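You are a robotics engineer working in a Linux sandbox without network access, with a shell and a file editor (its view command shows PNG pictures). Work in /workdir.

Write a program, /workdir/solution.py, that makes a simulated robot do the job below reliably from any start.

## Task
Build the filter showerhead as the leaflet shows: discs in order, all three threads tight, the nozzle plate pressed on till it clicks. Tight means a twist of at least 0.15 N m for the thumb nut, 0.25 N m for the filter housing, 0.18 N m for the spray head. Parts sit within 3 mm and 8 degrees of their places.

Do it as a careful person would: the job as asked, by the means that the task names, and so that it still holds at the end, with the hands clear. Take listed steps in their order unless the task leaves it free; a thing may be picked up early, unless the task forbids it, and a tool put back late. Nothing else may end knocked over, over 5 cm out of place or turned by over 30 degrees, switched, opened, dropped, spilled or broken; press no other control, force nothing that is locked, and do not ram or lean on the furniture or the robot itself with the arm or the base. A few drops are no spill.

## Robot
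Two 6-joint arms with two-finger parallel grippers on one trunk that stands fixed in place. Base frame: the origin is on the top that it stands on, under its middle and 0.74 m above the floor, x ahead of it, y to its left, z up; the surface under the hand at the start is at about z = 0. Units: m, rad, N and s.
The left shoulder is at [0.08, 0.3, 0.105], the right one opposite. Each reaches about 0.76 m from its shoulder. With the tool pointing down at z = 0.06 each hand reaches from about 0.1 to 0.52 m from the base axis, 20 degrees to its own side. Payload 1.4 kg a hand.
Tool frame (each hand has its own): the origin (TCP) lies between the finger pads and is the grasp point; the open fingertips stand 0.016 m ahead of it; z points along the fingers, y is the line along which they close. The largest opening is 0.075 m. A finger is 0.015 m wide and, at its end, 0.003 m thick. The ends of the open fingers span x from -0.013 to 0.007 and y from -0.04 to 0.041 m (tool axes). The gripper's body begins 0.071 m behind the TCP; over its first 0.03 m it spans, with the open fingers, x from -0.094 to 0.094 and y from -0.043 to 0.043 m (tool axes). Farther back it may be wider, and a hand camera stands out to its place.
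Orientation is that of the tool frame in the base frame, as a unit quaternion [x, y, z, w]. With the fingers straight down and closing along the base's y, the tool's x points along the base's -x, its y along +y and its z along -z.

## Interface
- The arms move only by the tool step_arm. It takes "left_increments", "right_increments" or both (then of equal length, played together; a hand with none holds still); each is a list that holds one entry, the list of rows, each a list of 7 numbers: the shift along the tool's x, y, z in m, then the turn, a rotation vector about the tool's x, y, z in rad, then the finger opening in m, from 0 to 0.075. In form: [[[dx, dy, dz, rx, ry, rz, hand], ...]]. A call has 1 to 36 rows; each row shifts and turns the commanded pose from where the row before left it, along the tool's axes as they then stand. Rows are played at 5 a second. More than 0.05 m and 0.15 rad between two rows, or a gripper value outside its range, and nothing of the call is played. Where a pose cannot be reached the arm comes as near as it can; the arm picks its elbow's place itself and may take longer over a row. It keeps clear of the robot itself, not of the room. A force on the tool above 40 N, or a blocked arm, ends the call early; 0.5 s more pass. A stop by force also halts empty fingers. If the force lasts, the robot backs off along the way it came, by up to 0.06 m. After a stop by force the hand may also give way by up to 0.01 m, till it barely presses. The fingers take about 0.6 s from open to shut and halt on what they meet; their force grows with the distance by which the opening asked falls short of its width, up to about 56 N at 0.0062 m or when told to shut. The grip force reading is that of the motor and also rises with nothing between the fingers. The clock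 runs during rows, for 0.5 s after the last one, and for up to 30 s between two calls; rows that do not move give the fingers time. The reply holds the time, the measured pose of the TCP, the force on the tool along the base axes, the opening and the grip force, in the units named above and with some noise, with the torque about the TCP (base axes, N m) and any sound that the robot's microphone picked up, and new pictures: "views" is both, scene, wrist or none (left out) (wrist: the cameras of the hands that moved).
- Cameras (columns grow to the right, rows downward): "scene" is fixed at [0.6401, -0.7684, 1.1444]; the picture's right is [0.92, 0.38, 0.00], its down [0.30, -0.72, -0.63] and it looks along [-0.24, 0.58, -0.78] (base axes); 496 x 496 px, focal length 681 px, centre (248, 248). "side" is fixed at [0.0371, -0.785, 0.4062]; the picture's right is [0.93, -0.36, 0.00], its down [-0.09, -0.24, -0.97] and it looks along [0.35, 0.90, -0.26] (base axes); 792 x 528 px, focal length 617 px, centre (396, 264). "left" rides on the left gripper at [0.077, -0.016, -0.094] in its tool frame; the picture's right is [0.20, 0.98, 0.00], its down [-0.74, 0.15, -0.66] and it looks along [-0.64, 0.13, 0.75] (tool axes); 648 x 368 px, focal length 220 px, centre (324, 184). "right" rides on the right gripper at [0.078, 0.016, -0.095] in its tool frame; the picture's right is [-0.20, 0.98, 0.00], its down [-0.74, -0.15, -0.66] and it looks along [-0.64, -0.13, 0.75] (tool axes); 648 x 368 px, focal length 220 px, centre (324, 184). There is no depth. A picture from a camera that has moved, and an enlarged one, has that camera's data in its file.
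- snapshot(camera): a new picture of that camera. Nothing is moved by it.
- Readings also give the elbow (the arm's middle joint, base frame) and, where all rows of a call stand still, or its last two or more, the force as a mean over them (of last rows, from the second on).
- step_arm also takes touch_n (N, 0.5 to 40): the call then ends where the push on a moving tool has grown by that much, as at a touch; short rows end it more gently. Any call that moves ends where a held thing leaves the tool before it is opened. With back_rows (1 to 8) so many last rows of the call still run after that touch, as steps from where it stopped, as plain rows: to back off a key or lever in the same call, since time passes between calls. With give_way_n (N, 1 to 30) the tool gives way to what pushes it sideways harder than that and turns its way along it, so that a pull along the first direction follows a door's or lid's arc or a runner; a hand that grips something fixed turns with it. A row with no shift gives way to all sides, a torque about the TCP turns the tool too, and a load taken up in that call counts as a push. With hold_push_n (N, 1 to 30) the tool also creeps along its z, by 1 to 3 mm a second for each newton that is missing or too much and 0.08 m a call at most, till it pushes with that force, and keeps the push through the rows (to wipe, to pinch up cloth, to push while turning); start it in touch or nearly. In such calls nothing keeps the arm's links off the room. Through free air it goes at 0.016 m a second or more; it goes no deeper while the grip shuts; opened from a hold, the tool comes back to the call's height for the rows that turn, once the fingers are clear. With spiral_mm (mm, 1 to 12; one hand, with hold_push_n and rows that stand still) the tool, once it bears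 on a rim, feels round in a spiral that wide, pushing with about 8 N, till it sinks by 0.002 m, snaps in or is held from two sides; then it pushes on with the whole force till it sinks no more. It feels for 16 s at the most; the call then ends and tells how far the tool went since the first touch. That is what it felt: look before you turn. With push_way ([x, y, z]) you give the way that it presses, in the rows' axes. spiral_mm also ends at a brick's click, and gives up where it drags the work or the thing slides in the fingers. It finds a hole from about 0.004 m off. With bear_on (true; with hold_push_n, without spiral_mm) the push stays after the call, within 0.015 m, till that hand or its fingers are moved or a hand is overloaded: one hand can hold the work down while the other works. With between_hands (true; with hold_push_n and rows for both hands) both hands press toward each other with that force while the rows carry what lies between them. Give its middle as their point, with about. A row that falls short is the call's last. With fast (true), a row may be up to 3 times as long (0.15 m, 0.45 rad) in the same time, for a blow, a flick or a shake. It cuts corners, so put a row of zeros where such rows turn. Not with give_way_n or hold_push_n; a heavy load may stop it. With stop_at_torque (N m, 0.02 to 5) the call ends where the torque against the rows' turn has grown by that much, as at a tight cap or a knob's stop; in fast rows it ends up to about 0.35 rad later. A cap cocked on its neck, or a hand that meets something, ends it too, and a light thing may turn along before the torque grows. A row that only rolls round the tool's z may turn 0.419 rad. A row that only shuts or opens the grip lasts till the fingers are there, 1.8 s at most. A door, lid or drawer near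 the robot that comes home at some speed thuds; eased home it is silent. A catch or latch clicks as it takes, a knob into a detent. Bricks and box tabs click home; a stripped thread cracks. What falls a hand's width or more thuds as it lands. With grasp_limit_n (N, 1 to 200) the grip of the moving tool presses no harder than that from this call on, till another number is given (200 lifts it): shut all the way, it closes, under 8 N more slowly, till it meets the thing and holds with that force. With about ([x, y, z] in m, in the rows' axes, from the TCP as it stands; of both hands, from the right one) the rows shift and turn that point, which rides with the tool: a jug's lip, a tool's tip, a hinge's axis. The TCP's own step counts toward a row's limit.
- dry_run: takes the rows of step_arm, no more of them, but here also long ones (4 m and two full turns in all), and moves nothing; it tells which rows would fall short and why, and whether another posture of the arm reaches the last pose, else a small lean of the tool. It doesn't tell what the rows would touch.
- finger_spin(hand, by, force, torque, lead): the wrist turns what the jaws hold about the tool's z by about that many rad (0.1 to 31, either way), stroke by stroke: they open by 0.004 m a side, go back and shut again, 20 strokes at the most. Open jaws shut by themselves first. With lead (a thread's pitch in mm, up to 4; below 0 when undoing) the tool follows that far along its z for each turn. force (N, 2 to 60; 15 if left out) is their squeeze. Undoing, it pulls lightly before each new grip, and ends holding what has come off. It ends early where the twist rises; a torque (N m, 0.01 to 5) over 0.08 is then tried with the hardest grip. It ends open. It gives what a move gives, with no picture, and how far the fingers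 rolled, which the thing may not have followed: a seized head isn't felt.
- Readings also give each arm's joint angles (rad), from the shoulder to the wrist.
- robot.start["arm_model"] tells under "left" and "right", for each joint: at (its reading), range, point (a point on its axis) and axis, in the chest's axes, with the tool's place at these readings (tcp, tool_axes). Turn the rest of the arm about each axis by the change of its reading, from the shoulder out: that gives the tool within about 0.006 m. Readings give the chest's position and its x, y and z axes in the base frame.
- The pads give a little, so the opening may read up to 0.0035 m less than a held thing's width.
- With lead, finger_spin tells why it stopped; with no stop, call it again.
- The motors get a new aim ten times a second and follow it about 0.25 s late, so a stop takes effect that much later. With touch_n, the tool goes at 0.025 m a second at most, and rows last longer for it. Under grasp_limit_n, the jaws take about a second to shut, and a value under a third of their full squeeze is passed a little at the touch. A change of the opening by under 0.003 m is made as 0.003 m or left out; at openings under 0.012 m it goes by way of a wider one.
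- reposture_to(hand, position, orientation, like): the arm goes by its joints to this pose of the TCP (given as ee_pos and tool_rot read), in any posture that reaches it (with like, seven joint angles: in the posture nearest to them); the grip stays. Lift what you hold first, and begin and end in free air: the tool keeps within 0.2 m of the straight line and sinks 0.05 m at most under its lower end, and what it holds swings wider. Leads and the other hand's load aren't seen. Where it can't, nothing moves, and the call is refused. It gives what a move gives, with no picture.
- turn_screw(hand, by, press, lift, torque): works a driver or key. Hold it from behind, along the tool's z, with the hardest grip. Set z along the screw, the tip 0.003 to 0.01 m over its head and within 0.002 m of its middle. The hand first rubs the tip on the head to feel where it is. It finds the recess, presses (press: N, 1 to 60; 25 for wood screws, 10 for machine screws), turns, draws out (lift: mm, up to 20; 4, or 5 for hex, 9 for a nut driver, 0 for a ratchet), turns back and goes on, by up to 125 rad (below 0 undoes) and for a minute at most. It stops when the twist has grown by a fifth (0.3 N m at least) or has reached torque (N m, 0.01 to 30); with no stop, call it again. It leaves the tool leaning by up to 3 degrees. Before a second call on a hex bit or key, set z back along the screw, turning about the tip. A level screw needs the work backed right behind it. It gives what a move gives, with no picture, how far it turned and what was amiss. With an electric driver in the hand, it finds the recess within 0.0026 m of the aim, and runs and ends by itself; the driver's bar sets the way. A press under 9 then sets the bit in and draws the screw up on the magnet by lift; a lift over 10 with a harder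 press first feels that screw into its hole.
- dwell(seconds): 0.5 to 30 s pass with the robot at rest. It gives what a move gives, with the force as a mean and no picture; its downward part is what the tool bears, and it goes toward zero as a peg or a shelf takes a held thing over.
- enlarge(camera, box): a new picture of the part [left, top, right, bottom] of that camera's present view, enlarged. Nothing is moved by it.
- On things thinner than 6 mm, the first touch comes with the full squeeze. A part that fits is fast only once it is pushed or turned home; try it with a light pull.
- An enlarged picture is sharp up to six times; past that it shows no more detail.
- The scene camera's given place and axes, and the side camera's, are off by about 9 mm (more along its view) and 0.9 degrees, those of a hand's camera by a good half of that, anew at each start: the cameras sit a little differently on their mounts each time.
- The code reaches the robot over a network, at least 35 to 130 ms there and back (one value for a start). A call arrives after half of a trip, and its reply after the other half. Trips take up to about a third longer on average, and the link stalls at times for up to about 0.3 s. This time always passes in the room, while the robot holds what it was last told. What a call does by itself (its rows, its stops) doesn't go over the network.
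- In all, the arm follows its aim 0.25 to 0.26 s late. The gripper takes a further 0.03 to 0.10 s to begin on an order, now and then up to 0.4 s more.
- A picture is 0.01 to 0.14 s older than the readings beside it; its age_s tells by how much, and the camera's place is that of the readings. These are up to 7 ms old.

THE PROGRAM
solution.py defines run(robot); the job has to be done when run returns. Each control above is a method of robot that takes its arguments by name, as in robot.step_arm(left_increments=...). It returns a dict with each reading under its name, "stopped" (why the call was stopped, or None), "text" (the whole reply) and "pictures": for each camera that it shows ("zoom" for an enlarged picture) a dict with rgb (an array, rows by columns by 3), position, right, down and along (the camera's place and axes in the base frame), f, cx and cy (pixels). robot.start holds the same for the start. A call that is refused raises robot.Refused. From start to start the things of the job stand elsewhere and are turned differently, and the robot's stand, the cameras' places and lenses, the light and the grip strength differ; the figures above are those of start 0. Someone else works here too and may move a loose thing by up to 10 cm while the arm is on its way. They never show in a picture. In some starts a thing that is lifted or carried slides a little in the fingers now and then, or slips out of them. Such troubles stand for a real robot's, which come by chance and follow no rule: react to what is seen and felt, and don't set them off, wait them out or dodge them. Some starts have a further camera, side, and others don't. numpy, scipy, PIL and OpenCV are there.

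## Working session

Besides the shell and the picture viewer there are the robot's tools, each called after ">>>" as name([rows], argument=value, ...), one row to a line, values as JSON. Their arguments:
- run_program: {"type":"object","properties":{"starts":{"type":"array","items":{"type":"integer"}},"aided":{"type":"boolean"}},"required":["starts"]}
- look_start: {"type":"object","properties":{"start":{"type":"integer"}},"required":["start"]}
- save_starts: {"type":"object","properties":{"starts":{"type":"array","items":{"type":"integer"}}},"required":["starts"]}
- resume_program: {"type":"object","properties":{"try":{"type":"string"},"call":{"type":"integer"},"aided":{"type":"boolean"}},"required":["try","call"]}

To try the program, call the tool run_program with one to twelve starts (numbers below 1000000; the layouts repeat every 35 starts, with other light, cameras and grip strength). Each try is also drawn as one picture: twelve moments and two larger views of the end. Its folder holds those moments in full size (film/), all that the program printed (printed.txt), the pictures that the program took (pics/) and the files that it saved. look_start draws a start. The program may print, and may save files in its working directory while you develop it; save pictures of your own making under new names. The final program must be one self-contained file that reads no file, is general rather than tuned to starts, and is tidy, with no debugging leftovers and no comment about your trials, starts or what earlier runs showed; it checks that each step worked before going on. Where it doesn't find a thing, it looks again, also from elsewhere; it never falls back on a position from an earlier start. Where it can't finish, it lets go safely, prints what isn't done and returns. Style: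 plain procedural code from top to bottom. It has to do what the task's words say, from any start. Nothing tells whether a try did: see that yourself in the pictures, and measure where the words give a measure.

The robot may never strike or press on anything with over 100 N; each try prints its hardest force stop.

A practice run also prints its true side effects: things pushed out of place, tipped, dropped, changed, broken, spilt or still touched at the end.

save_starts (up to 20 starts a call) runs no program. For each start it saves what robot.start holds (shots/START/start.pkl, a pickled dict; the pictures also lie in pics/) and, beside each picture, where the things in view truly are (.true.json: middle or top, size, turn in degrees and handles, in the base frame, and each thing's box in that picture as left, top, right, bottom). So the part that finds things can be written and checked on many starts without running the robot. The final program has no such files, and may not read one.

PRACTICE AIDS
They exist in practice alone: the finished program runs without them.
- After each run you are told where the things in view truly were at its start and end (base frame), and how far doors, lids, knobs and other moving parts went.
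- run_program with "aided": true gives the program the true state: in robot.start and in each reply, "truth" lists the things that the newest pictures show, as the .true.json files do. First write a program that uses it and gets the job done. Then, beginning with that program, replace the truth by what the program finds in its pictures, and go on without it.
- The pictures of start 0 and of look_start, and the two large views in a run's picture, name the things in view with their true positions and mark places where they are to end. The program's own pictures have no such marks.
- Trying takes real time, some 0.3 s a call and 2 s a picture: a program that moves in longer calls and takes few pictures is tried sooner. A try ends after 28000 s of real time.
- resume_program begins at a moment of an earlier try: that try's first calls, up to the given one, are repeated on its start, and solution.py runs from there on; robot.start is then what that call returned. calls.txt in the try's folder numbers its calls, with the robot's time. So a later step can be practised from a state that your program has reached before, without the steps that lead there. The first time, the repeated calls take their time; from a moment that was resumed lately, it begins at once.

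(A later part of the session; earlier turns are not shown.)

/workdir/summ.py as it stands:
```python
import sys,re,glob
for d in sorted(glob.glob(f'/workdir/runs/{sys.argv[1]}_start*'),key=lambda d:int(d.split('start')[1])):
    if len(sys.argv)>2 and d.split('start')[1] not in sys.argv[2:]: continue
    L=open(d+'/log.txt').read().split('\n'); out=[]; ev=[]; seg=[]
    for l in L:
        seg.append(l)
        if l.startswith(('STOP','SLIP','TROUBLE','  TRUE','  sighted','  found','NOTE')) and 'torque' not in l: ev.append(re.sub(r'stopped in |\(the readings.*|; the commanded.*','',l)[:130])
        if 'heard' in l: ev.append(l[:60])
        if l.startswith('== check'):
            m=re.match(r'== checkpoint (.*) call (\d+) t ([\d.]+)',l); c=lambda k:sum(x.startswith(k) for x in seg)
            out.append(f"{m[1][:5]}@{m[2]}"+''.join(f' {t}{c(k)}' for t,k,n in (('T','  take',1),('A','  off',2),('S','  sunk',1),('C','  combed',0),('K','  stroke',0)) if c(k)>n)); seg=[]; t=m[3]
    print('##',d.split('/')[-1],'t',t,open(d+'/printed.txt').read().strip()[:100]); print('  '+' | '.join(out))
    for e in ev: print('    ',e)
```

>>> run_program(starts=[1155,1157,1159,1160,1161,1162])

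```text
start 1155: the program ran to its end; ended at 2229 s after 1427 calls; force stops 0; side effects: none; picture: runs/097_start1155/film.png
truly, at the start (base frame, m): housing seal middle [0.332, -0.222, 0.019], turned -85.0 degrees; mesh screen middle [0.548, -0.107, 0.004], turned 136.0 degrees; copper filter disc middle [0.422, 0.104, 0.007], turned -140.0 degrees; calcium filter disc middle [0.309, 0.22, 0.007], turned 124.0 degrees; carbon filter disc middle [0.504, 0.269, 0.007], turned 155.0 degrees; clay filter disc middle [0.542, 0.103, 0.007], turned 165.0 degrees; zeolite filter disc middle [0.411, 0.199, 0.007], turned 30.0 degrees; mesh screen middle [0.247, 0.054, 0.004], turned -2.0 degrees; flow limiter middle [0.33, -0.131, 0.01], turned 85.0 degrees; rubber washer middle [0.34, -0.28, 0.02], turned -90.0 degrees; thumb nut middle [0.33, 0.102, 0.007], turned -65.0 degrees; filter housing middle [0.605, -0.172, 0.029], turned 79.0 degrees; spray head middle [0.299, -0.025, 0.031], turned 76.0 degrees; nozzle plate middle [0.427, -0.155, 0.007], turned -76.0 degrees; leaflet middle [0.715, 0.176, 0.133], turned -90.0 degrees
truly, at the end (base frame, m): housing seal middle [0.41, -0.05, 0.063], turned -112.0 degrees; mesh screen middle [0.41, -0.049, 0.078], turned 147.0 degrees; copper filter disc middle [0.41, -0.049, 0.088], turned 170.0 degrees; calcium filter disc middle [0.411, -0.05, 0.101], turned 46.0 degrees; carbon filter disc middle [0.411, -0.05, 0.114], turned 79.0 degrees; clay filter disc middle [0.41, -0.049, 0.127], turned 161.0 degrees; zeolite filter disc middle [0.411, -0.05, 0.14], turned -36.0 degrees; mesh screen middle [0.411, -0.05, 0.151], turned -35.0 degrees; flow limiter middle [0.41, -0.049, 0.195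], turned 86.0 degrees; rubber washer middle [0.376, -0.106, 0.01], turned -157.0 degrees; thumb nut middle [0.41, -0.05, 0.161], turned -98.0 degrees; filter housing middle [0.41, -0.05, 0.131], turned 120.0 degrees; spray head middle [0.299, -0.025, 0.031], turned 76.0 degrees; nozzle plate middle [0.427, -0.155, 0.007], turned -76.0 degrees
The washer does not sit in its place yet.
A mishap: neither hand can take the washer.
Stopped: the washer is nowhere to be seen. Not done: washer, spray head, nozzle plate.

start 1157: the program ran to its end; ended at 2234 s after 1455 calls; force stops 0; side effects: none; picture: runs/097_start1157/film.png
truly, at the start (base frame, m): housing seal middle [0.34, -0.215, 0.02], turned -90.0 degrees; mesh screen middle [0.306, 0.05, 0.004], turned -8.0 degrees; calcium filter disc middle [0.514, -0.141, 0.007], turned -2.0 degrees; carbon filter disc middle [0.393, 0.057, 0.007], turned -52.0 degrees; clay filter disc middle [0.225, 0.084, 0.007], turned -126.0 degrees; zeolite filter disc middle [0.443, 0.291, 0.007], turned -33.0 degrees; mesh screen middle [0.505, -0.015, 0.004], turned 82.0 degrees; flow limiter middle [0.457, -0.177, 0.01], turned 42.0 degrees; rubber washer middle [0.34, -0.28, 0.02], turned -90.0 degrees; thumb nut middle [0.44, 0.129, 0.007], turned -9.0 degrees; filter housing middle [0.554, -0.393, 0.029], turned -13.0 degrees; spray head middle [0.293, -0.123, 0.031], turned -63.0 degrees; nozzle plate middle [0.334, -0.477, 0.007], turned -164.0 degrees; leaflet middle [0.672, 0.128, 0.133], turned -90.0 degrees
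truly, at the end (base frame, m): housing seal middle [0.409, -0.05, 0.063], turned -87.0 degrees; mesh screen middle [0.411, -0.05, 0.078], turned -32.0 degrees; copper filter disc middle [0.411, -0.05, 0.088], turned -23.0 degrees; calcium filter disc middle [0.411, -0.05, 0.101], turned 15.0 degrees; carbon filter disc middle [0.41, -0.049, 0.114], turned -87.0 degrees; clay filter disc middle [0.41, -0.049, 0.127], turned -164.0 degrees; zeolite filter disc middle [0.411, -0.05, 0.14], turned -123.0 degrees; mesh screen middle [0.41, -0.05, 0.151], turned 124.0 degrees; flow limiter middle [0.41, -0.05, 0.195], turned 41.0 degrees; rubber washer middle [0.299, -0.099, 0.007], turned 99.0 degrees; thumb nut middle [0.41, -0.05, 0.161], turned -85.0 degrees; filter housing middle [0.41, -0.05, 0.131], turned 123.0 degrees; spray head middle [0.293, -0.123, 0.031], turned -63.0 degrees; nozzle plate middle [0.334, -0.477, 0.007], turned -164.0 degrees
The thumb nut does not sit in its place yet.
The washer does not sit in its place yet.
Stopped: the washer is nowhere to be seen. Not done: washer, spray head, nozzle plate.

start 1159: the program ran to its end; ended at 2012 s after 1240 calls; force stops 0; side effects: none; picture: runs/097_start1159/film.png
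truly, at the start (base frame, m): housing seal middle [0.34, -0.215, 0.02], turned -90.0 degrees; mesh screen middle [0.211, -0.059, 0.004], turned 176.0 degrees; copper filter disc middle [0.141, 0.086, 0.007], turned 41.0 degrees; calcium filter disc middle [0.319, -0.014, 0.007], turned -157.0 degrees; carbon filter disc middle [0.422, 0.171, 0.007], turned 87.0 degrees; clay filter disc middle [0.219, 0.269, 0.007], turned -37.0 degrees; zeolite filter disc middle [0.42, 0.318, 0.007], turned 56.0 degrees; mesh screen middle [0.5, 0.087, 0.004], turned -38.0 degrees; flow limiter middle [0.578, -0.352, 0.01], turned 149.0 degrees; rubber washer middle [0.34, -0.28, 0.02], turned -90.0 degrees; thumb nut middle [0.309, 0.197, 0.007], turned 23.0 degrees; filter housing middle [0.554, -0.449, 0.029], turned -12.0 degrees; spray head middle [0.518, -0.053, 0.031], turned 68.0 degrees; nozzle plate middle [0.223, -0.153, 0.007], turned 92.0 degrees; leaflet middle [0.679, 0.232, 0.133], turned -89.0 degrees
truly, at the end (base frame, m): housing seal middle [0.411, -0.051, 0.063], turned -60.0 degrees; mesh screen middle [0.41, -0.051, 0.151], turned -114.0 degrees; copper filter disc middle [0.411, -0.05, 0.088], turned -8.0 degrees; calcium filter disc middle [0.409, -0.049, 0.101], turned 171.0 degrees; carbon filter disc middle [0.41, -0.051, 0.114], turned 114.0 degrees; clay filter disc middle [0.41, -0.05, 0.127], turned -8.0 degrees; zeolite filter disc middle [0.411, -0.05, 0.14], turned 3.0 degrees; mesh screen middle [0.411, -0.05, 0.078], turned -36.0 degrees; flow limiter middle [0.41, -0.051, 0.195], turned -169.0 degrees; rubber washer middle [0.41, -0.05, 0.199], turned -60.0 degrees; thumb nut middle [0.41, -0.05, 0.161], turned -11.0 degrees; filter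 housing middle [0.41, -0.05, 0.131], turned 146.0 degrees; spray head middle [0.41, -0.05, 0.214], turned 11.0 degrees; nozzle plate middle [0.41, -0.05, 0.243], turned 50.0 degrees

start 1160: the program ran to its end; ended at 2084 s after 1321 calls; force stops 0; side effects: none; picture: runs/097_start1160/film.png
truly, at the start (base frame, m): housing seal middle [0.29, -0.165, 0.02], turned -90.0 degrees; mesh screen middle [0.246, 0.003, 0.004], turned 132.0 degrees; copper filter disc middle [0.337, 0.367, 0.007], turned 33.0 degrees; calcium filter disc middle [0.458, -0.046, 0.007], turned -131.0 degrees; carbon filter disc middle [0.321, 0.213, 0.007], turned -31.0 degrees; clay filter disc middle [0.399, 0.167, 0.007], turned -167.0 degrees; zeolite filter disc middle [0.232, 0.242, 0.007], turned 163.0 degrees; mesh screen middle [0.399, 0.289, 0.004], turned 11.0 degrees; flow limiter middle [0.296, -0.37, 0.01], turned 5.0 degrees; rubber washer middle [0.282, -0.233, 0.016], turned -83.0 degrees; thumb nut middle [0.483, 0.194, 0.007], turned 160.0 degrees; filter housing middle [0.576, -0.175, 0.029], turned 85.0 degrees; spray head middle [0.45, -0.27, 0.031], turned -165.0 degrees; nozzle plate middle [0.393, -0.376, 0.007], turned 51.0 degrees; leaflet middle [0.643, 0.159, 0.133], turned -86.0 degrees; masking tape middle [0.68, -0.56, 0.013], turned -95.0 degrees
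truly, at the end (base frame, m): housing seal middle [0.359, 0.0, 0.063], turned -75.0 degrees; mesh screen middle [0.361, 0.0, 0.151], turned -176.0 degrees; copper filter disc middle [0.36, 0.0, 0.088], turned -26.0 degrees; calcium filter disc middle [0.36, 0.0, 0.101], turned -148.0 degrees; carbon filter disc middle [0.36, 0.0, 0.114], turned -67.0 degrees; clay filter disc middle [0.36, 0.0, 0.127], turned 159.0 degrees; zeolite filter disc middle [0.36, 0.0, 0.14], turned 69.0 degrees; mesh screen middle [0.361, 0.0, 0.078], turned -24.0 degrees; thumb nut middle [0.36, 0.0, 0.161], turned 112.0 degrees; filter housing middle [0.36, 0.0, 0.131], turned 150.0 degrees; spray head middle [0.36, 0.0, 0.214], turned -167.0 degrees; nozzle plate middle [0.36, 0.0, 0.243], turned 105.0 degrees; leaflet middle [0.643, 0.159, 0.133], turned -86.0 degrees

start 1161: the program ran to its end; ended at 2126 s after 1333 calls; force stops 0; side effects: none; picture: runs/097_start1161/film.png
truly, at the start (base frame, m): housing seal middle [0.198, -0.009, 0.02], turned -131.0 degrees; mesh screen middle [0.334, 0.312, 0.004], turned 43.0 degrees; copper filter disc middle [0.522, 0.054, 0.007], turned -78.0 degrees; calcium filter disc middle [0.396, 0.396, 0.007], turned 35.0 degrees; carbon filter disc middle [0.52, 0.272, 0.007], turned 69.0 degrees; clay filter disc middle [0.353, 0.193, 0.007], turned -97.0 degrees; zeolite filter disc middle [0.457, 0.162, 0.007], turned 99.0 degrees; mesh screen middle [0.639, 0.193, 0.004], turned -101.0 degrees; flow limiter middle [0.012, -0.182, 0.01], turned -26.0 degrees; rubber washer middle [0.152, -0.052, 0.016], turned -142.0 degrees; thumb nut middle [0.46, 0.025, 0.007], turned -117.0 degrees; filter housing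 middle [0.194, -0.166, 0.029], turned -133.0 degrees; spray head middle [0.389, -0.046, 0.031], turned -71.0 degrees; nozzle plate middle [0.234, 0.129, 0.007], turned 30.0 degrees; masking tape middle [0.191, -0.559, 0.013], turned -140.0 degrees; leaflet middle [0.691, -0.003, 0.133], turned -131.0 degrees
truly, at the end (base frame, m): housing seal middle [0.361, 0.063, 0.063], turned 144.0 degrees; mesh screen middle [0.361, 0.063, 0.151], turned -8.0 degrees; copper filter disc middle [0.361, 0.063, 0.089], turned -70.0 degrees; calcium filter disc middle [0.361, 0.063, 0.101], turned -24.0 degrees; carbon filter disc middle [0.361, 0.063, 0.114], turned 32.0 degrees; clay filter disc middle [0.361, 0.063, 0.127], turned -122.0 degrees; zeolite filter disc middle [0.361, 0.063, 0.14], turned 72.0 degrees; mesh screen middle [0.361, 0.063, 0.078], turned 178.0 degrees; flow limiter middle [0.361, 0.064, 0.195], turned 71.0 degrees; rubber washer middle [0.36, 0.064, 0.198], turned -29.0 degrees; thumb nut middle [0.361, 0.064, 0.161], turned -99.0 degrees; filter housing middle [0.361, 0.064, 0.131], turned -116.0 degrees; spray head middle [0.361, 0.064, 0.214], turned -127.0 degrees; nozzle plate middle [0.361, 0.064, 0.243], turned 73.0 degrees; masking tape middle [0.191, -0.559, 0.013], turned -140.0 degrees

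start 1162: the program ran to its end; ended at 3400 s after 2242 calls; force stops 0; side effects: none; picture: runs/097_start1162/film.png
truly, at the start (base frame, m): housing seal middle [0.29, -0.165, 0.02], turned -90.0 degrees; mesh screen middle [0.215, 0.116, 0.004], turned 172.0 degrees; copper filter disc middle [0.394, 0.29, 0.007], turned -133.0 degrees; calcium filter disc middle [0.272, 0.276, 0.007], turned 45.0 degrees; carbon filter disc middle [0.494, 0.024, 0.007], turned 119.0 degrees; clay filter disc middle [0.34, 0.419, 0.007], turned 132.0 degrees; zeolite filter disc middle [0.263, -0.074, 0.007], turned -92.0 degrees; mesh screen middle [0.497, 0.189, 0.004], turned 32.0 degrees; flow limiter middle [0.224, -0.001, 0.01], turned 31.0 degrees; rubber washer middle [0.29, -0.23, 0.02], turned -90.0 degrees; thumb nut middle [0.284, 0.092, 0.007], turned -58.0 degrees; filter housing middle [0.465, -0.185, 0.029], turned 103.0 degrees; spray head middle [0.384, 0.094, 0.031], turned 178.0 degrees; nozzle plate middle [0.502, -0.38, 0.007], turned -119.0 degrees; leaflet middle [0.66, 0.247, 0.133], turned -91.0 degrees; masking tape middle [0.68, -0.56, 0.013], turned -95.0 degrees
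truly, at the end (base frame, m): housing seal middle [0.36, 0.001, 0.063], turned -45.0 degrees; mesh screen middle [0.361, 0.0, 0.078], turned 161.0 degrees; copper filter disc middle [0.361, -0.001, 0.088], turned -168.0 degrees; calcium filter disc middle [0.36, 0.0, 0.101], turned 25.0 degrees; carbon filter disc middle [0.36, 0.0, 0.114], turned 131.0 degrees; clay filter disc middle [0.36, -0.001, 0.127], turned -7.0 degrees; zeolite filter disc middle [0.361, 0.0, 0.14], turned -144.0 degrees; mesh screen middle [0.36, 0.0, 0.151], turned -81.0 degrees; flow limiter middle [0.36, 0.0, 0.195], turned 51.0 degrees; thumb nut middle [0.36, 0.0, 0.161], turned -71.0 degrees; filter housing middle [0.36, 0.0, 0.131], turned 129.0 degrees; spray head middle [0.36, 0.0, 0.214], turned -158.0 degrees; nozzle plate middle [0.36, 0.0, 0.243], turned -65.0 degrees; leaflet middle [0.66, 0.247, 0.133], turned -91.0 degrees
The seal does not sit in its place yet.
The seal does not sit in its place yet.
A mishap: the clay disc slipped out of the fingers.
```

```bash
cd /workdir; for s in 1155 1157; do echo == $s; sed -n '/checkpoint flow limiter/,$p' runs/097_start$s/log.txt | cut -c1-170; done
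```

```text
== 1155
== checkpoint flow limiter call 1237 t 1865.8 cpu 167 MB 539 wall 51229
washer right 0.14 shift (inf,)
  take [42.  0.] [ 335. -280.   17.] [-0.01  0.04  1.  ]
  look 1241 washer 0.72 [-1.2 -1.2 -1.1] [-0.01  0.    1.  ]
  look 1245 washer 0.80 [-0.5  0.5  1.4] [-0. -0.  1.]
  at [0.1 0.4 0.3]
  grip n1252 F [-1.   0.4  1.9] w 0.0129 g 4.4
  tower 1259 right 0.34 [ -0.2   0.2 210.6] [4.1 3.3] [-2.7 -1.   0.3]
  tower 1260 left 0.35 [  0.    0.6 211.6] [ 0.7 -1.2] [-1.6  1.   0. ]
  off [ 0.1  0.4 -1.9] [-0.8  0.5]
  sunk [  0.    0.4 205.4] n1266 F [1.2 1.2 0.9] w 0.0129 g 4.1
  TEXT 1267 heard: thud
  ring 1273 0.04
  ring 1280 0.11
  ring 1287 0.00
  ring 1291 0.00
  ring 1294 0.00
  sighted 0.46 [ 311. -213.]
  sighted 0.39 [ 378. -107.]
  sighted 0.34 [ 346. -214.]
  found 0.3 [ 324. -222.   25.] [-0.04  0.85  0.52]
  found 0.72 [ 371. -106.   10.] [-0.38  0.93  0.  ]
washer None inf shift (inf, None)
TROUBLE neither hand can take the washer
  sighted 0.39 [ 374. -103.]
  sighted 0.28 [ 338. -268.]
  found 0.25 [ 359. -112.   42.] [ 0.18  0.98 -0.04]
  found 0.13 [ 334. -266.   11.] [-0.04 -0.02  1.  ]
== checkpoint stopped call 1427 t 2229.2 cpu 200 MB 555 wall 51458
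== 1157
== checkpoint flow limiter call 1257 t 1884.0 cpu 164 MB 524 wall 51222
washer right 0.08 shift (inf,)
  take [42.  0.] [ 343. -285.   17.] [0.01 0.02 1.  ]
  look 1261 washer 0.76 [ 0.5 -0.6 -1. ] [-0.01 -0.    1.  ]
  look 1264 washer 0.80 [ 0.  -0.1  1. ] [-0. -0.  1.]
  at [-0.   0.4  0.2]
  grip n1271 F [ 0.1 -0.2  0. ] w 0.0129 g 3.4
  tower 1276 right 0.34 [  4.7  -0.4 212.7] [-0.3  3. ] [-1.8  1.3  0.1]
  tower 1277 left 0.48 [  3.1  -2.6 214.3] [-2.3  1.4] [-1.4  1.1 -0. ]
  off [ 2.4 -1.8  0.8] [-2.5  1.7]
  tower 1279 right 0.33 [ -2.1   1.7 210.1] [11.4 10.2] [-3.3  0.3  0.2]
  tower 1280 left 0.44 [ -0.3  -0.4 213.7] [-2.6  0.8] [-1.4  1.1 -0. ]
  off [-2.1  1.5 -0.6] [-2.9  1.4]
  tower 1285 right 0.32 [  1.5   0.9 216. ] [-8.7 -2.5] [-2.9 -1.2  0.1]
  tower 1286 left 0.42 [  1.    0.7 215.4] [-3.6  1.7] [-1.5  1.1 -0. ]
  off [1.  0.6 2.6] [-3.   0.9]
  sunk [ -0.1  -0.5 206.9] n1291 F [0.3 1.  0.4] w 0.0129 g 3.4
  ring 1299 r 36 0.86 high 9.7 [ 0.4 -0.1] [-28.   4.]
  ring 1305 r 84 0.82 high 10.2 [ 0.  -0.2] [-30.   2.]
  combed 199.5 far 3.5 top 209.0 shift 0 [0.7 1. ]
  pushed 3 [196.9] n1313 F [1.4 1.4 2. ] w 0.015 g 0.5
  TEXT 1315 heard: thud
  ring 1316 0.16
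  ring 1323 0.00
  ring 1330 0.01
  ring 1334 0.00
  ring 1337 0.00
  sighted 0.51 [ 330. -218.]
  sighted 0.34 [ 356. -219.]
  found 0.28 [ 333. -222.   25.] [-0.17  0.86  0.48]
  found 0.31 [ 340. -223.   26.] [0.15 0.86 0.49]
== checkpoint stopped call 1455 t 2233.9 cpu 198 MB 543 wall 51455
```

```bash
cd /workdir && cat tr.py; python summ.py 097
```

```text
from off import *
fake(0)
ims=[]
kw=dict(a.split('=') for a in sys.argv[1:] if '=' in a); cols=int(kw.get('cols',4)); scale=float(kw.get('scale',0.6)); plain=kw.get('plain')
for spec in [a for a in sys.argv[1:] if '=' not in a]:
    run,st,sel=spec.split(':')
    for f in sorted(glob.glob(f'runs/{run}_start{st}/views/*.pkl')):
        b=os.path.basename(f)[:-4]; n=int(b[:4])
        if not any((x.isalpha() and b.endswith('_'+x)) or (not x.isalpha() and int(x.split('-')[0])<=n<=int(x.split('-')[-1])) for x in sel.split(',')): continue
        v=fix(pickle.load(open(f,'rb'))); errors.update(v.get('errors',{})); im=v['rgb'].copy()
        if not plain:
            for o,c in zip(v.get('objs',[]),[(255,0,0),(0,255,0),(255,255,0)]):
                if o['shape'] is not None: draw(v,o['p']+contour(v,o)[0][::2],c,im)
        im=flip(im); cv2.putText(im,f'{st}:{b} '+v.get('text','')[:36],(4,20),0,0.6,(255,255,0),2); ims.append(im)
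montage(ims,min(cols,len(ims)),'/workdir/m.png',scale); print(len(ims))
## 097_start1155 t 2229.2 The washer does not sit in its place yet.
A mishap: neither hand can take the washer.
Stopped: the w
  surve@66 | seal@123 C1 | first@177 | coppe@251 T2 | calci@367 T2 A3 | carbo@502 T2 A4 | clay @598 A3 | zeoli@722 T2 A4 | secon@815 T2 | thumb@1034 T2 S2 K18 | housi@1194 T2 K11 | flow @1237 | stopp@1427
       TEXT 1267 heard: thud
       sighted 0.46 [ 311. -213.]
       sighted 0.39 [ 378. -107.]
       sighted 0.34 [ 346. -214.]
       found 0.3 [ 324. -222.   25.] [-0.04  0.85  0.52]
       found 0.72 [ 371. -106.   10.] [-0.38  0.93  0.  ]
     TROUBLE neither hand can take the washer
       sighted 0.39 [ 374. -103.]
       sighted 0.28 [ 338. -268.]
       found 0.25 [ 359. -112.   42.] [ 0.18  0.98 -0.04]
       found 0.13 [ 334. -266.   11.] [-0.04 -0.02  1.  ]
## 097_start1157 t 2233.9 The thumb nut does not sit in its place yet.
The washer does not sit in its place yet.
Stopped: the 
  surve@66 | seal@185 C3 | first@233 | coppe@316 T2 | calci@368 | carbo@421 | clay @510 T2 | zeoli@642 T2 A4 | secon@749 A4 | thumb@1035 T2 A3 S2 K18 | housi@1221 T2 K12 | flow @1257 | stopp@1455 A3 C1
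       TEXT 1315 heard: thud
       sighted 0.51 [ 330. -218.]
       sighted 0.34 [ 356. -219.]
       found 0.28 [ 333. -222.   25.] [-0.17  0.86  0.48]
       found 0.31 [ 340. -223.   26.] [0.15 0.86 0.49]
## 097_start1159 t 2012.3 
  surve@66 | seal@124 C1 | first@171 | coppe@223 | calci@273 | carbo@339 T2 | clay @384 | zeoli@444 A3 | secon@491 | thumb@775 K23 | housi@948 T2 K11 | flow @986 | washe@1043 C1 | spray@1181 K11 | nozzl@1240
       sighted 0.82 [509. 168.]
       sighted 0.59 [484. 170.]
       sighted 0.42 [407.  11.]
       found 0.83 [509. 164.   8.] [0. 0. 1.]
       TEXT 1234 heard: snap
## 097_start1160 t 2083.6 
  surve@66 | seal@137 C1 | first@183 | coppe@230 | calci@294 T2 | carbo@373 T2 | clay @424 | zeoli@471 | secon@519 | thumb@739 S3 K19 | housi@940 T2 A4 K12 | flow @991 | washe@1112 T2 C2 | spray@1255 K11 | nozzl@1321
       sighted 0.64 [529. -83.]
       sighted 0.34 [563. -55.]
       sighted 0.33 [555.  34.]
       found 0.86 [523. -84.   7.] [0. 0. 1.]
       TEXT 1315 heard: snap
## 097_start1161 t 2125.6 
  surve@67 | seal@126 C1 | first@198 T2 | coppe@249 | calci@295 | carbo@344 | clay @388 | zeoli@438 | secon@484 | thumb@680 K16 | housi@869 T2 K11 | flow @936 | washe@1065 T2 C1 | spray@1263 S2 K9 | nozzl@1333
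       sighted 0.91 [590. 229.]
       sighted 0.3 [575. 207.]
       sighted 0.29 [541.  -3.]
       found 0.79 [592. 229.   4.] [0. 0. 1.]
       TEXT 1324 heard: snap
## 097_start1162 t 3399.6 The seal does not sit in its place yet.
The seal does not sit in its place yet.
A mishap: the clay d
  surve@66 | seal@1047 C32 | first@1094 | coppe@1138 | calci@1261 | carbo@1309 | clay @1386 T2 | zeoli@1463 T2 | secon@1543 T2 | thumb@1743 S2 K19 | housi@1901 T2 K11 | flow @1943 | washe@2040 T2 | spray@2181 K10 | nozzl@2242
     STOP 1325 row 1 (left hand): the held thing left the tool
     TROUBLE the clay disc slipped out of the fingers
       sighted 0.76 [310. 406.]
       found 0.85 [311. 407.   7.] [0. 0. 1.]
       TEXT 2236 heard: snap
```

```bash
cd /workdir && python tr.py 097:1155:1245-1430 cols=4 scale=0.6 && cp m.png m1.png && python tr.py 097:1157:1264-1460 cols=4 scale=0.6 && cp m.png m2.png; sed -n '/checkpoint survey/,/checkpoint seal/p' runs/097_start1162/log.txt | cut -c1-120 | head -150
```

```text
16
18
== checkpoint survey call 66 t 159.7 cpu 109 MB 520 wall 49671
seal right 0.19 shift (inf,)
  take [48.  0.] [ 300. -164.   16.] [-0.01  0.    1.  ]
  look 69 seal 0.67 [-1.1 -0.   1.2] [-0.01  0.    1.  ]
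  look 72 seal 0.74 [ 0.4 -0.4  0.6] [-0. -0.  1.]
  at [ 0.7  0.8 -0. ]
  grip n81 F [ 0.1 -0.4  0.2] w 0.0047 g 11.6
  tower 87 right 0.32 [ 0.8 -0.2 77.8] [-3.   6.4] [-0.6 -0.4  0.4]
  tower 88 left 0.32 [ 1.2  0.5 79.7] [-6.5  4.5] [-1.   0.3 -0.2]
  off [ 1.5  0.2 -3.3] [-6.6  4.8]
  sunk [ 0.2  0.5 77.8] n92 F [0.5 0.1 0.5] w 0.0042 g 9.7
  ring 102 r 42 0.91 high 11.6 [0.1 0.2] [3. 1.]
  ring 110 r 102 0.92 high 11.3 [1.3 0. ] [3. 1.]
  combed 76.2 far 23.5 top 76.1 shift 0 [ 0.7 -1.5]
  pushed 9 [74.3, 73.2, 72.4] n127 F [ 0.6 -0.3 12.7] w 0.0512 g 0.1
  ring 130 r 102 0.90 high 11.6 [ 1.2 -0.4] [3. 1.]
  ring 136 r 102 0.93 high 11.6 [ 1.2 -0.6] [3. 1.]
  combed 75.3 far 23.7 top 76.3 shift 0.001 [ 0.9 -0.7]
  pushed 9 [74.2, 73.1, 72.1] n153 F [ 1.3 -2.7 13.9] w 0.0512 g 0.1
  ring 159 r 102 0.92 high 11.8 [ 1.  -0.8] [3. 1.]
  ring 164 r 102 0.93 high 11.7 [ 0.9 -0.3] [3. 1.]
  combed 76.9 far 23.8 top 76.4 shift -0.001 [ 1.2 -2.1]
  pushed 12 [74.6, 73.7, 72.7, 72.1] n184 F [ 1.5 -0.7 17.1] w 0.0512 g 0.1
  ring 187 r 102 0.93 high 11.8 [ 0.9 -0.4] [3. 1.]
  ring 193 r 102 0.89 high 11.7 [ 0.9 -0.1] [3. 1.]
  combed 76.2 far 23.8 top 76.5 shift 0 [ 1.1 -1.9]
  pushed 12 [74.2, 73.3, 72.6, 71.5] n210 F [-0.5 -1.  15.8] w 0.0512 g 0.1
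  ring 215 r 102 0.92 high 11.8 [ 0.9 -0.7] [3. 1.]
  ring 220 r 102 0.92 high 11.8 [ 1.  -0.8] [3. 1.]
  combed 75.3 far 23.9 top 76.5 shift 0.001 [ 0.8 -0.9]
  pushed 12 [74.2, 73.3, 72.8, 71.8] n244 F [ 1.5 -1.1 15.6] w 0.0512 g 0.0
  ring 248 r 102 0.92 high 11.8 [ 1.  -0.8] [3. 1.]
  ring 253 r 102 0.93 high 11.4 [0.8 0.1] [3. 1.]
  combed 75.9 far 23.8 top 76.1 shift -0.001 [ 0.2 -1.2]
  pushed 12 [74.1, 73.2, 72.7, 71.9] n272 F [ 1.6  0.2 15.2] w 0.0512 g 0.0
  ring 278 r 102 0.92 high 10.4 [ 0.9 -0.3] [1. 1.]
  ring 286 r 108 0.92 high 10.4 [ 0.9 -0.1] [2. 1.]
  combed 75.8 far 24.0 top 75.2 shift 0 [ 1.6 -2.3]
  pushed 9 [74.3, 73.4, 72.6] n303 F [ 1.9  0.6 13.1] w 0.0512 g 0.1
  ring 309 r 108 0.89 high 10.6 [ 1.  -0.3] [2. 1.]
  ring 317 r 102 0.90 high 10.4 [ 0.9 -0.5] [1. 1.]
  combed 75.5 far 24.1 top 75.2 shift 0.001 [ 0.7 -0.6]
  pushed 9 [74.3, 73.6, 72.5] n336 F [ 1.4 -2.  14.4] w 0.0512 g 0.2
  ring 340 r 102 0.92 high 10.4 [ 0.9 -0.2] [1. 1.]
  ring 346 r -7 0.90 high 10.9 [-0.6  0.6] [2. 1.]
  combed 77.0 far 24.4 top 75.4 shift -0.001 [1.  0.6]
  pushed 12 [75.0, 74.0, 73.1, 72.2] n362 F [-2.9  1.  17.1] w 0.0512 g 0.0
  ring 366 r -6 0.91 high 10.4 [0.4 0.3] [2. 1.]
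  ring 373 r 108 0.91 high 10.6 [ 1.  -0.6] [2. 1.]
  combed 76.3 far 24.1 top 75.5 shift 0 [ 1.1 -1.6]
  pushed 12 [74.6, 73.2, 72.7, 71.9] n390 F [ 0.8 -1.4 16.2] w 0.0512 g 0.0
  ring 395 r 108 0.92 high 10.4 [0.9 0. ] [2. 1.]
  ring 402 r 108 0.92 high 10.7 [ 1.  -0.7] [2. 1.]
  combed 75.5 far 24.1 top 75.5 shift 0.001 [ 0.5 -0.6]
  pushed 12 [74.2, 73.2, 72.6, 71.9] n419 F [ 1.4 -2.1 15.8] w 0.0512 g 0.0
  ring 425 r 108 0.89 high 10.8 [ 1.1 -0.7] [2. 1.]
  ring 431 r 108 0.94 high 10.2 [0.8 0.3] [2. 1.]
  combed 75.6 far 24.0 top 75.0 shift -0.001 [ 1.4 -2.1]
  pushed 12 [73.8, 73.4, 72.9, 71.9] n447 F [ 2.5 -2.2 17.2] w 0.0512 g 0.0
  ring 453 r 108 0.90 high 10.8 [ 1.1 -0.8] [2. 1.]
  ring 460 r 108 0.91 high 10.6 [ 1.  -0.5] [2. 1.]
  combed 75.9 far 24.0 top 75.4 shift 0 [ 0.3 -1.6]
  pushed 12 [74.3, 73.2, 72.5, 71.7] n477 F [ 1.5 -0.5 16.1] w 0.0512 g 0.0
  ring 483 r 108 0.92 high 10.6 [ 0.9 -0.7] [2. 1.]
  ring 487 l -44 0.90 high 10.4 [0.3 0.4] [2. 1.]
  ring 495 l -41 0.91 high 10.5 [0.1 0.5] [2. 1.]
  combed 75.8 far 24.4 top 75.3 shift 0 [ 1.7 -0.1]
  pushed 9 [75.0, 71.9, 69.1] n511 F [ 1.  -0.6  9. ] w 0.052 g 0.8
  ring 515 l -42 0.93 high 11.2 [0.2 0.6] [6. 1.]
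  ring 523 l -78 0.93 high 11.1 [0.5 0.6] [6. 1.]
  combed 74.9 far 23.7 top 75.5 shift 0.001 [ 0.3 -0.5]
  pushed 9 [73.7, 72.9, 72.3] n540 F [-0.2  7.6 16.2] w 0.052 g 0.1
  ring 544 l -78 0.93 high 11.1 [0.5 0.6] [6. 1.]
  ring 552 l -78 0.94 high 10.8 [ 0.7 -0. ] [6. 1.]
  combed 76.0 far 23.6 top 75.3 shift -0.001 [ 0.8 -1.7]
  pushed 12 [74.4, 73.0, 72.3, 71.5] n570 F [ 0.8  3.5 16.8] w 0.052 g 0.1
  ring 574 l -78 0.94 high 11.2 [0.3 0.9] [6. 1.]
  ring 581 l -78 0.93 high 11.2 [0.4 0.7] [6. 1.]
  combed 76.8 far 23.7 top 75.6 shift 0 [ 1.2 -1.1]
  pushed 12 [74.3, 73.2, 72.7, 71.4] n598 F [-1.2  3.3 15.2] w 0.052 g 0.0
  ring 602 l -78 0.92 high 11.2 [0.3 0.9] [6. 1.]
  ring 609 l -78 0.92 high 11.2 [0.3 0.9] [6. 1.]
  combed 74.9 far 23.8 top 75.7 shift 0.001 [ 0.9 -0.9]
  pushed 12 [74.0, 73.0, 72.2, 71.3] n626 F [-0.5  4.3 15.8] w 0.052 g 0.1
  ring 632 l -78 0.93 high 11.3 [0.3 0.9] [6. 1.]
  ring 638 l -78 0.93 high 11.3 [0.2 0.9] [6. 1.]
  combed 75.7 far 23.9 top 75.7 shift -0.001 [ 2.2 -1.4]
  pushed 12 [74.6, 73.2, 72.5, 71.2] n656 F [ 0.1  3.4 17.3] w 0.052 g 0.1
  ring 659 l -78 0.94 high 11.1 [0.5 0.3] [6. 1.]
  ring 667 l -77 0.93 high 11.2 [0.3 0.7] [6. 1.]
  combed 75.4 far 23.8 top 75.6 shift 0 [ 1.7 -1.3]
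  pushed 12 [74.3, 73.2, 72.3, 71.4] n686 F [ 0.   1.5 16.8] w 0.052 g 0.1
  ring 689 l -78 0.93 high 11.2 [0.4 0.7] [6. 1.]
  ring 695 l -78 0.92 high 11.2 [0.3 0.7] [6. 1.]
  combed 75.8 far 23.8 top 75.7 shift 0.001 [ 0.6 -1. ]
  pushed 12 [74.4, 73.1, 72.0, 71.3] n714 F [ 0.   4.2 17.9] w 0.052 g 0.2
  ring 719 l -78 0.93 high 11.2 [0.3 0.7] [6. 1.]
  ring 727 l -78 0.92 high 11.3 [0.2 0.9] [6. 1.]
  combed 75.8 far 23.9 top 75.8 shift -0.001 [ 2.  -1.6]
  pushed 12 [74.0, 72.9, 72.2, 71.4] n744 F [ 0.1  4.7 18.5] w 0.052 g 0.0
  ring 750 l -78 0.93 high 11.2 [0.3 0.5] [6. 1.]
  ring 757 l -78 0.92 high 11.3 [0.3 0.7] [6. 1.]
  combed 76.0 far 23.8 top 75.7 shift 0 [ 1.5 -2.1]
  pushed 12 [74.3, 73.3, 72.3, 71.4] n775 F [-0.1  3.8 16.5] w 0.052 g 0.1
  ring 781 l -78 0.92 high 11.3 [0.2 0.9] [6. 1.]
  ring 789 l -77 0.93 high 11.0 [0.5 0.3] [6. 1.]
  combed 75.9 far 23.7 top 75.5 shift 0.001 [ 1.6 -0.9]
  pushed 12 [74.2, 73.2, 72.5, 71.2] n812 F [-1.1  5.5 18.7] w 0.052 g 0.1
  ring 817 l -77 0.93 high 11.2 [0.2 0.9] [7. 1.]
  ring 824 l -78 0.92 high 11.4 [0.  1.1] [6. 1.]
  combed 77.6 far 24.0 top 75.9 shift -0.001 [-0.1 -0.4]
  pushed 12 [74.3, 73.2, 72.4, 71.2] n841 F [ 0.1  2.2 15.4] w 0.052 g 0.0
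  ring 845 l -77 0.93 high 11.3 [0.1 0.9] [6. 1.]
  ring 852 l -78 0.94 high 11.4 [0.1 1. ] [6. 1.]
  combed 75.9 far 24.0 top 75.8 shift 0 [ 1.4 -1.4]
  pushed 12 [74.5, 73.3, 72.4, 71.5] n868 F [ 0.   4.4 16.4] w 0.052 g 0.0
  ring 871 l -78 0.92 high 11.4 [0.1 1. ] [6. 1.]
  ring 878 l -78 0.93 high 11.3 [0.1 0.9] [6. 1.]
  combed 76.0 far 24.0 top 75.8 shift 0.001 [ 1.3 -1.5]
  pushed 12 [74.5, 73.3, 72.4, 71.3] n895 F [ 0.   4.3 15.6] w 0.052 g 0.1
  ring 898 l -78 0.93 high 11.3 [0.3 0.7] [6. 1.]
  ring 902 l -44 0.93 high 11.5 [-0.7  1.2] [7. 1.]
  ring 909 l -42 0.93 high 11.4 [-0.3  0.9] [7. 1.]
  combed 75.5 far 24.0 top 75.2 shift 0 [ 1.3 -0.2]
  pushed 9 [74.8, 72.3, 68.1] n926 F [ 1.7 -1.1  9.2] w 0.052 g 0.0
  ring 931 l -42 0.95 high 10.2 [-0.4  0.9] [ 6. -4.]
  ring 939 l -102 0.93 high 10.0 [-0.   1.1] [ 6. -5.]
  combed 75.4 far 24.4 top 74.1 shift 0 [ 0.7 -1.6]
  pushed 9 [74.0, 73.2, 72.4] n955 F [ 1.7  0.  13. ] w 0.052 g 0.1
  ring 958 l -102 0.93 high 10.0 [0. 1.] [ 6. -4.]
  ring 966 l -101 0.94 high 9.9 [0.  0.9] [ 6. -5.]
  combed 75.2 far 24.4 top 73.9 shift 0.001 [ 2.4 -1.4]
  pushed 9 [74.1, 73.2, 72.7] n982 F [ 0.2  1.7 13.6] w 0.052 g 0.1
  ring 988 l -101 0.94 high 9.8 [0.  0.6] [ 6. -4.]
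  ring 995 l -101 0.93 high 9.9 [0. 1.] [ 6. -4.]
  combed 74.6 far 24.4 top 74.0 shift -0.001 [-0.4  0. ]
  pushed 12 [74.0, 67.4, 67.0, 65.2] n1012 F [ 0.9 -1.4 13.4] w 0.052 g 0.1
  ring 1018 l -102 0.93 high 6.3 [0.2 1.2] [-2. -6.]
  ring 1024 l -18 0.93 high 6.4 [-0.8  1. ] [-2. -6.]
  combed 72.8 far 25.1 top 70.9 shift 0 [ 1.3 -0.7]
  pushed 9 [71.4, 65.7, 65.3] n1042 F [-0.1  1.   8.7] w 0.052 g 0.1
  ring 1046 l -18 0.96 high 1.9 [-0.4  1.1] [-1.  0.]
== checkpoint seal call 1047 t 1599.3 cpu 217 MB 520 wall 50671
```

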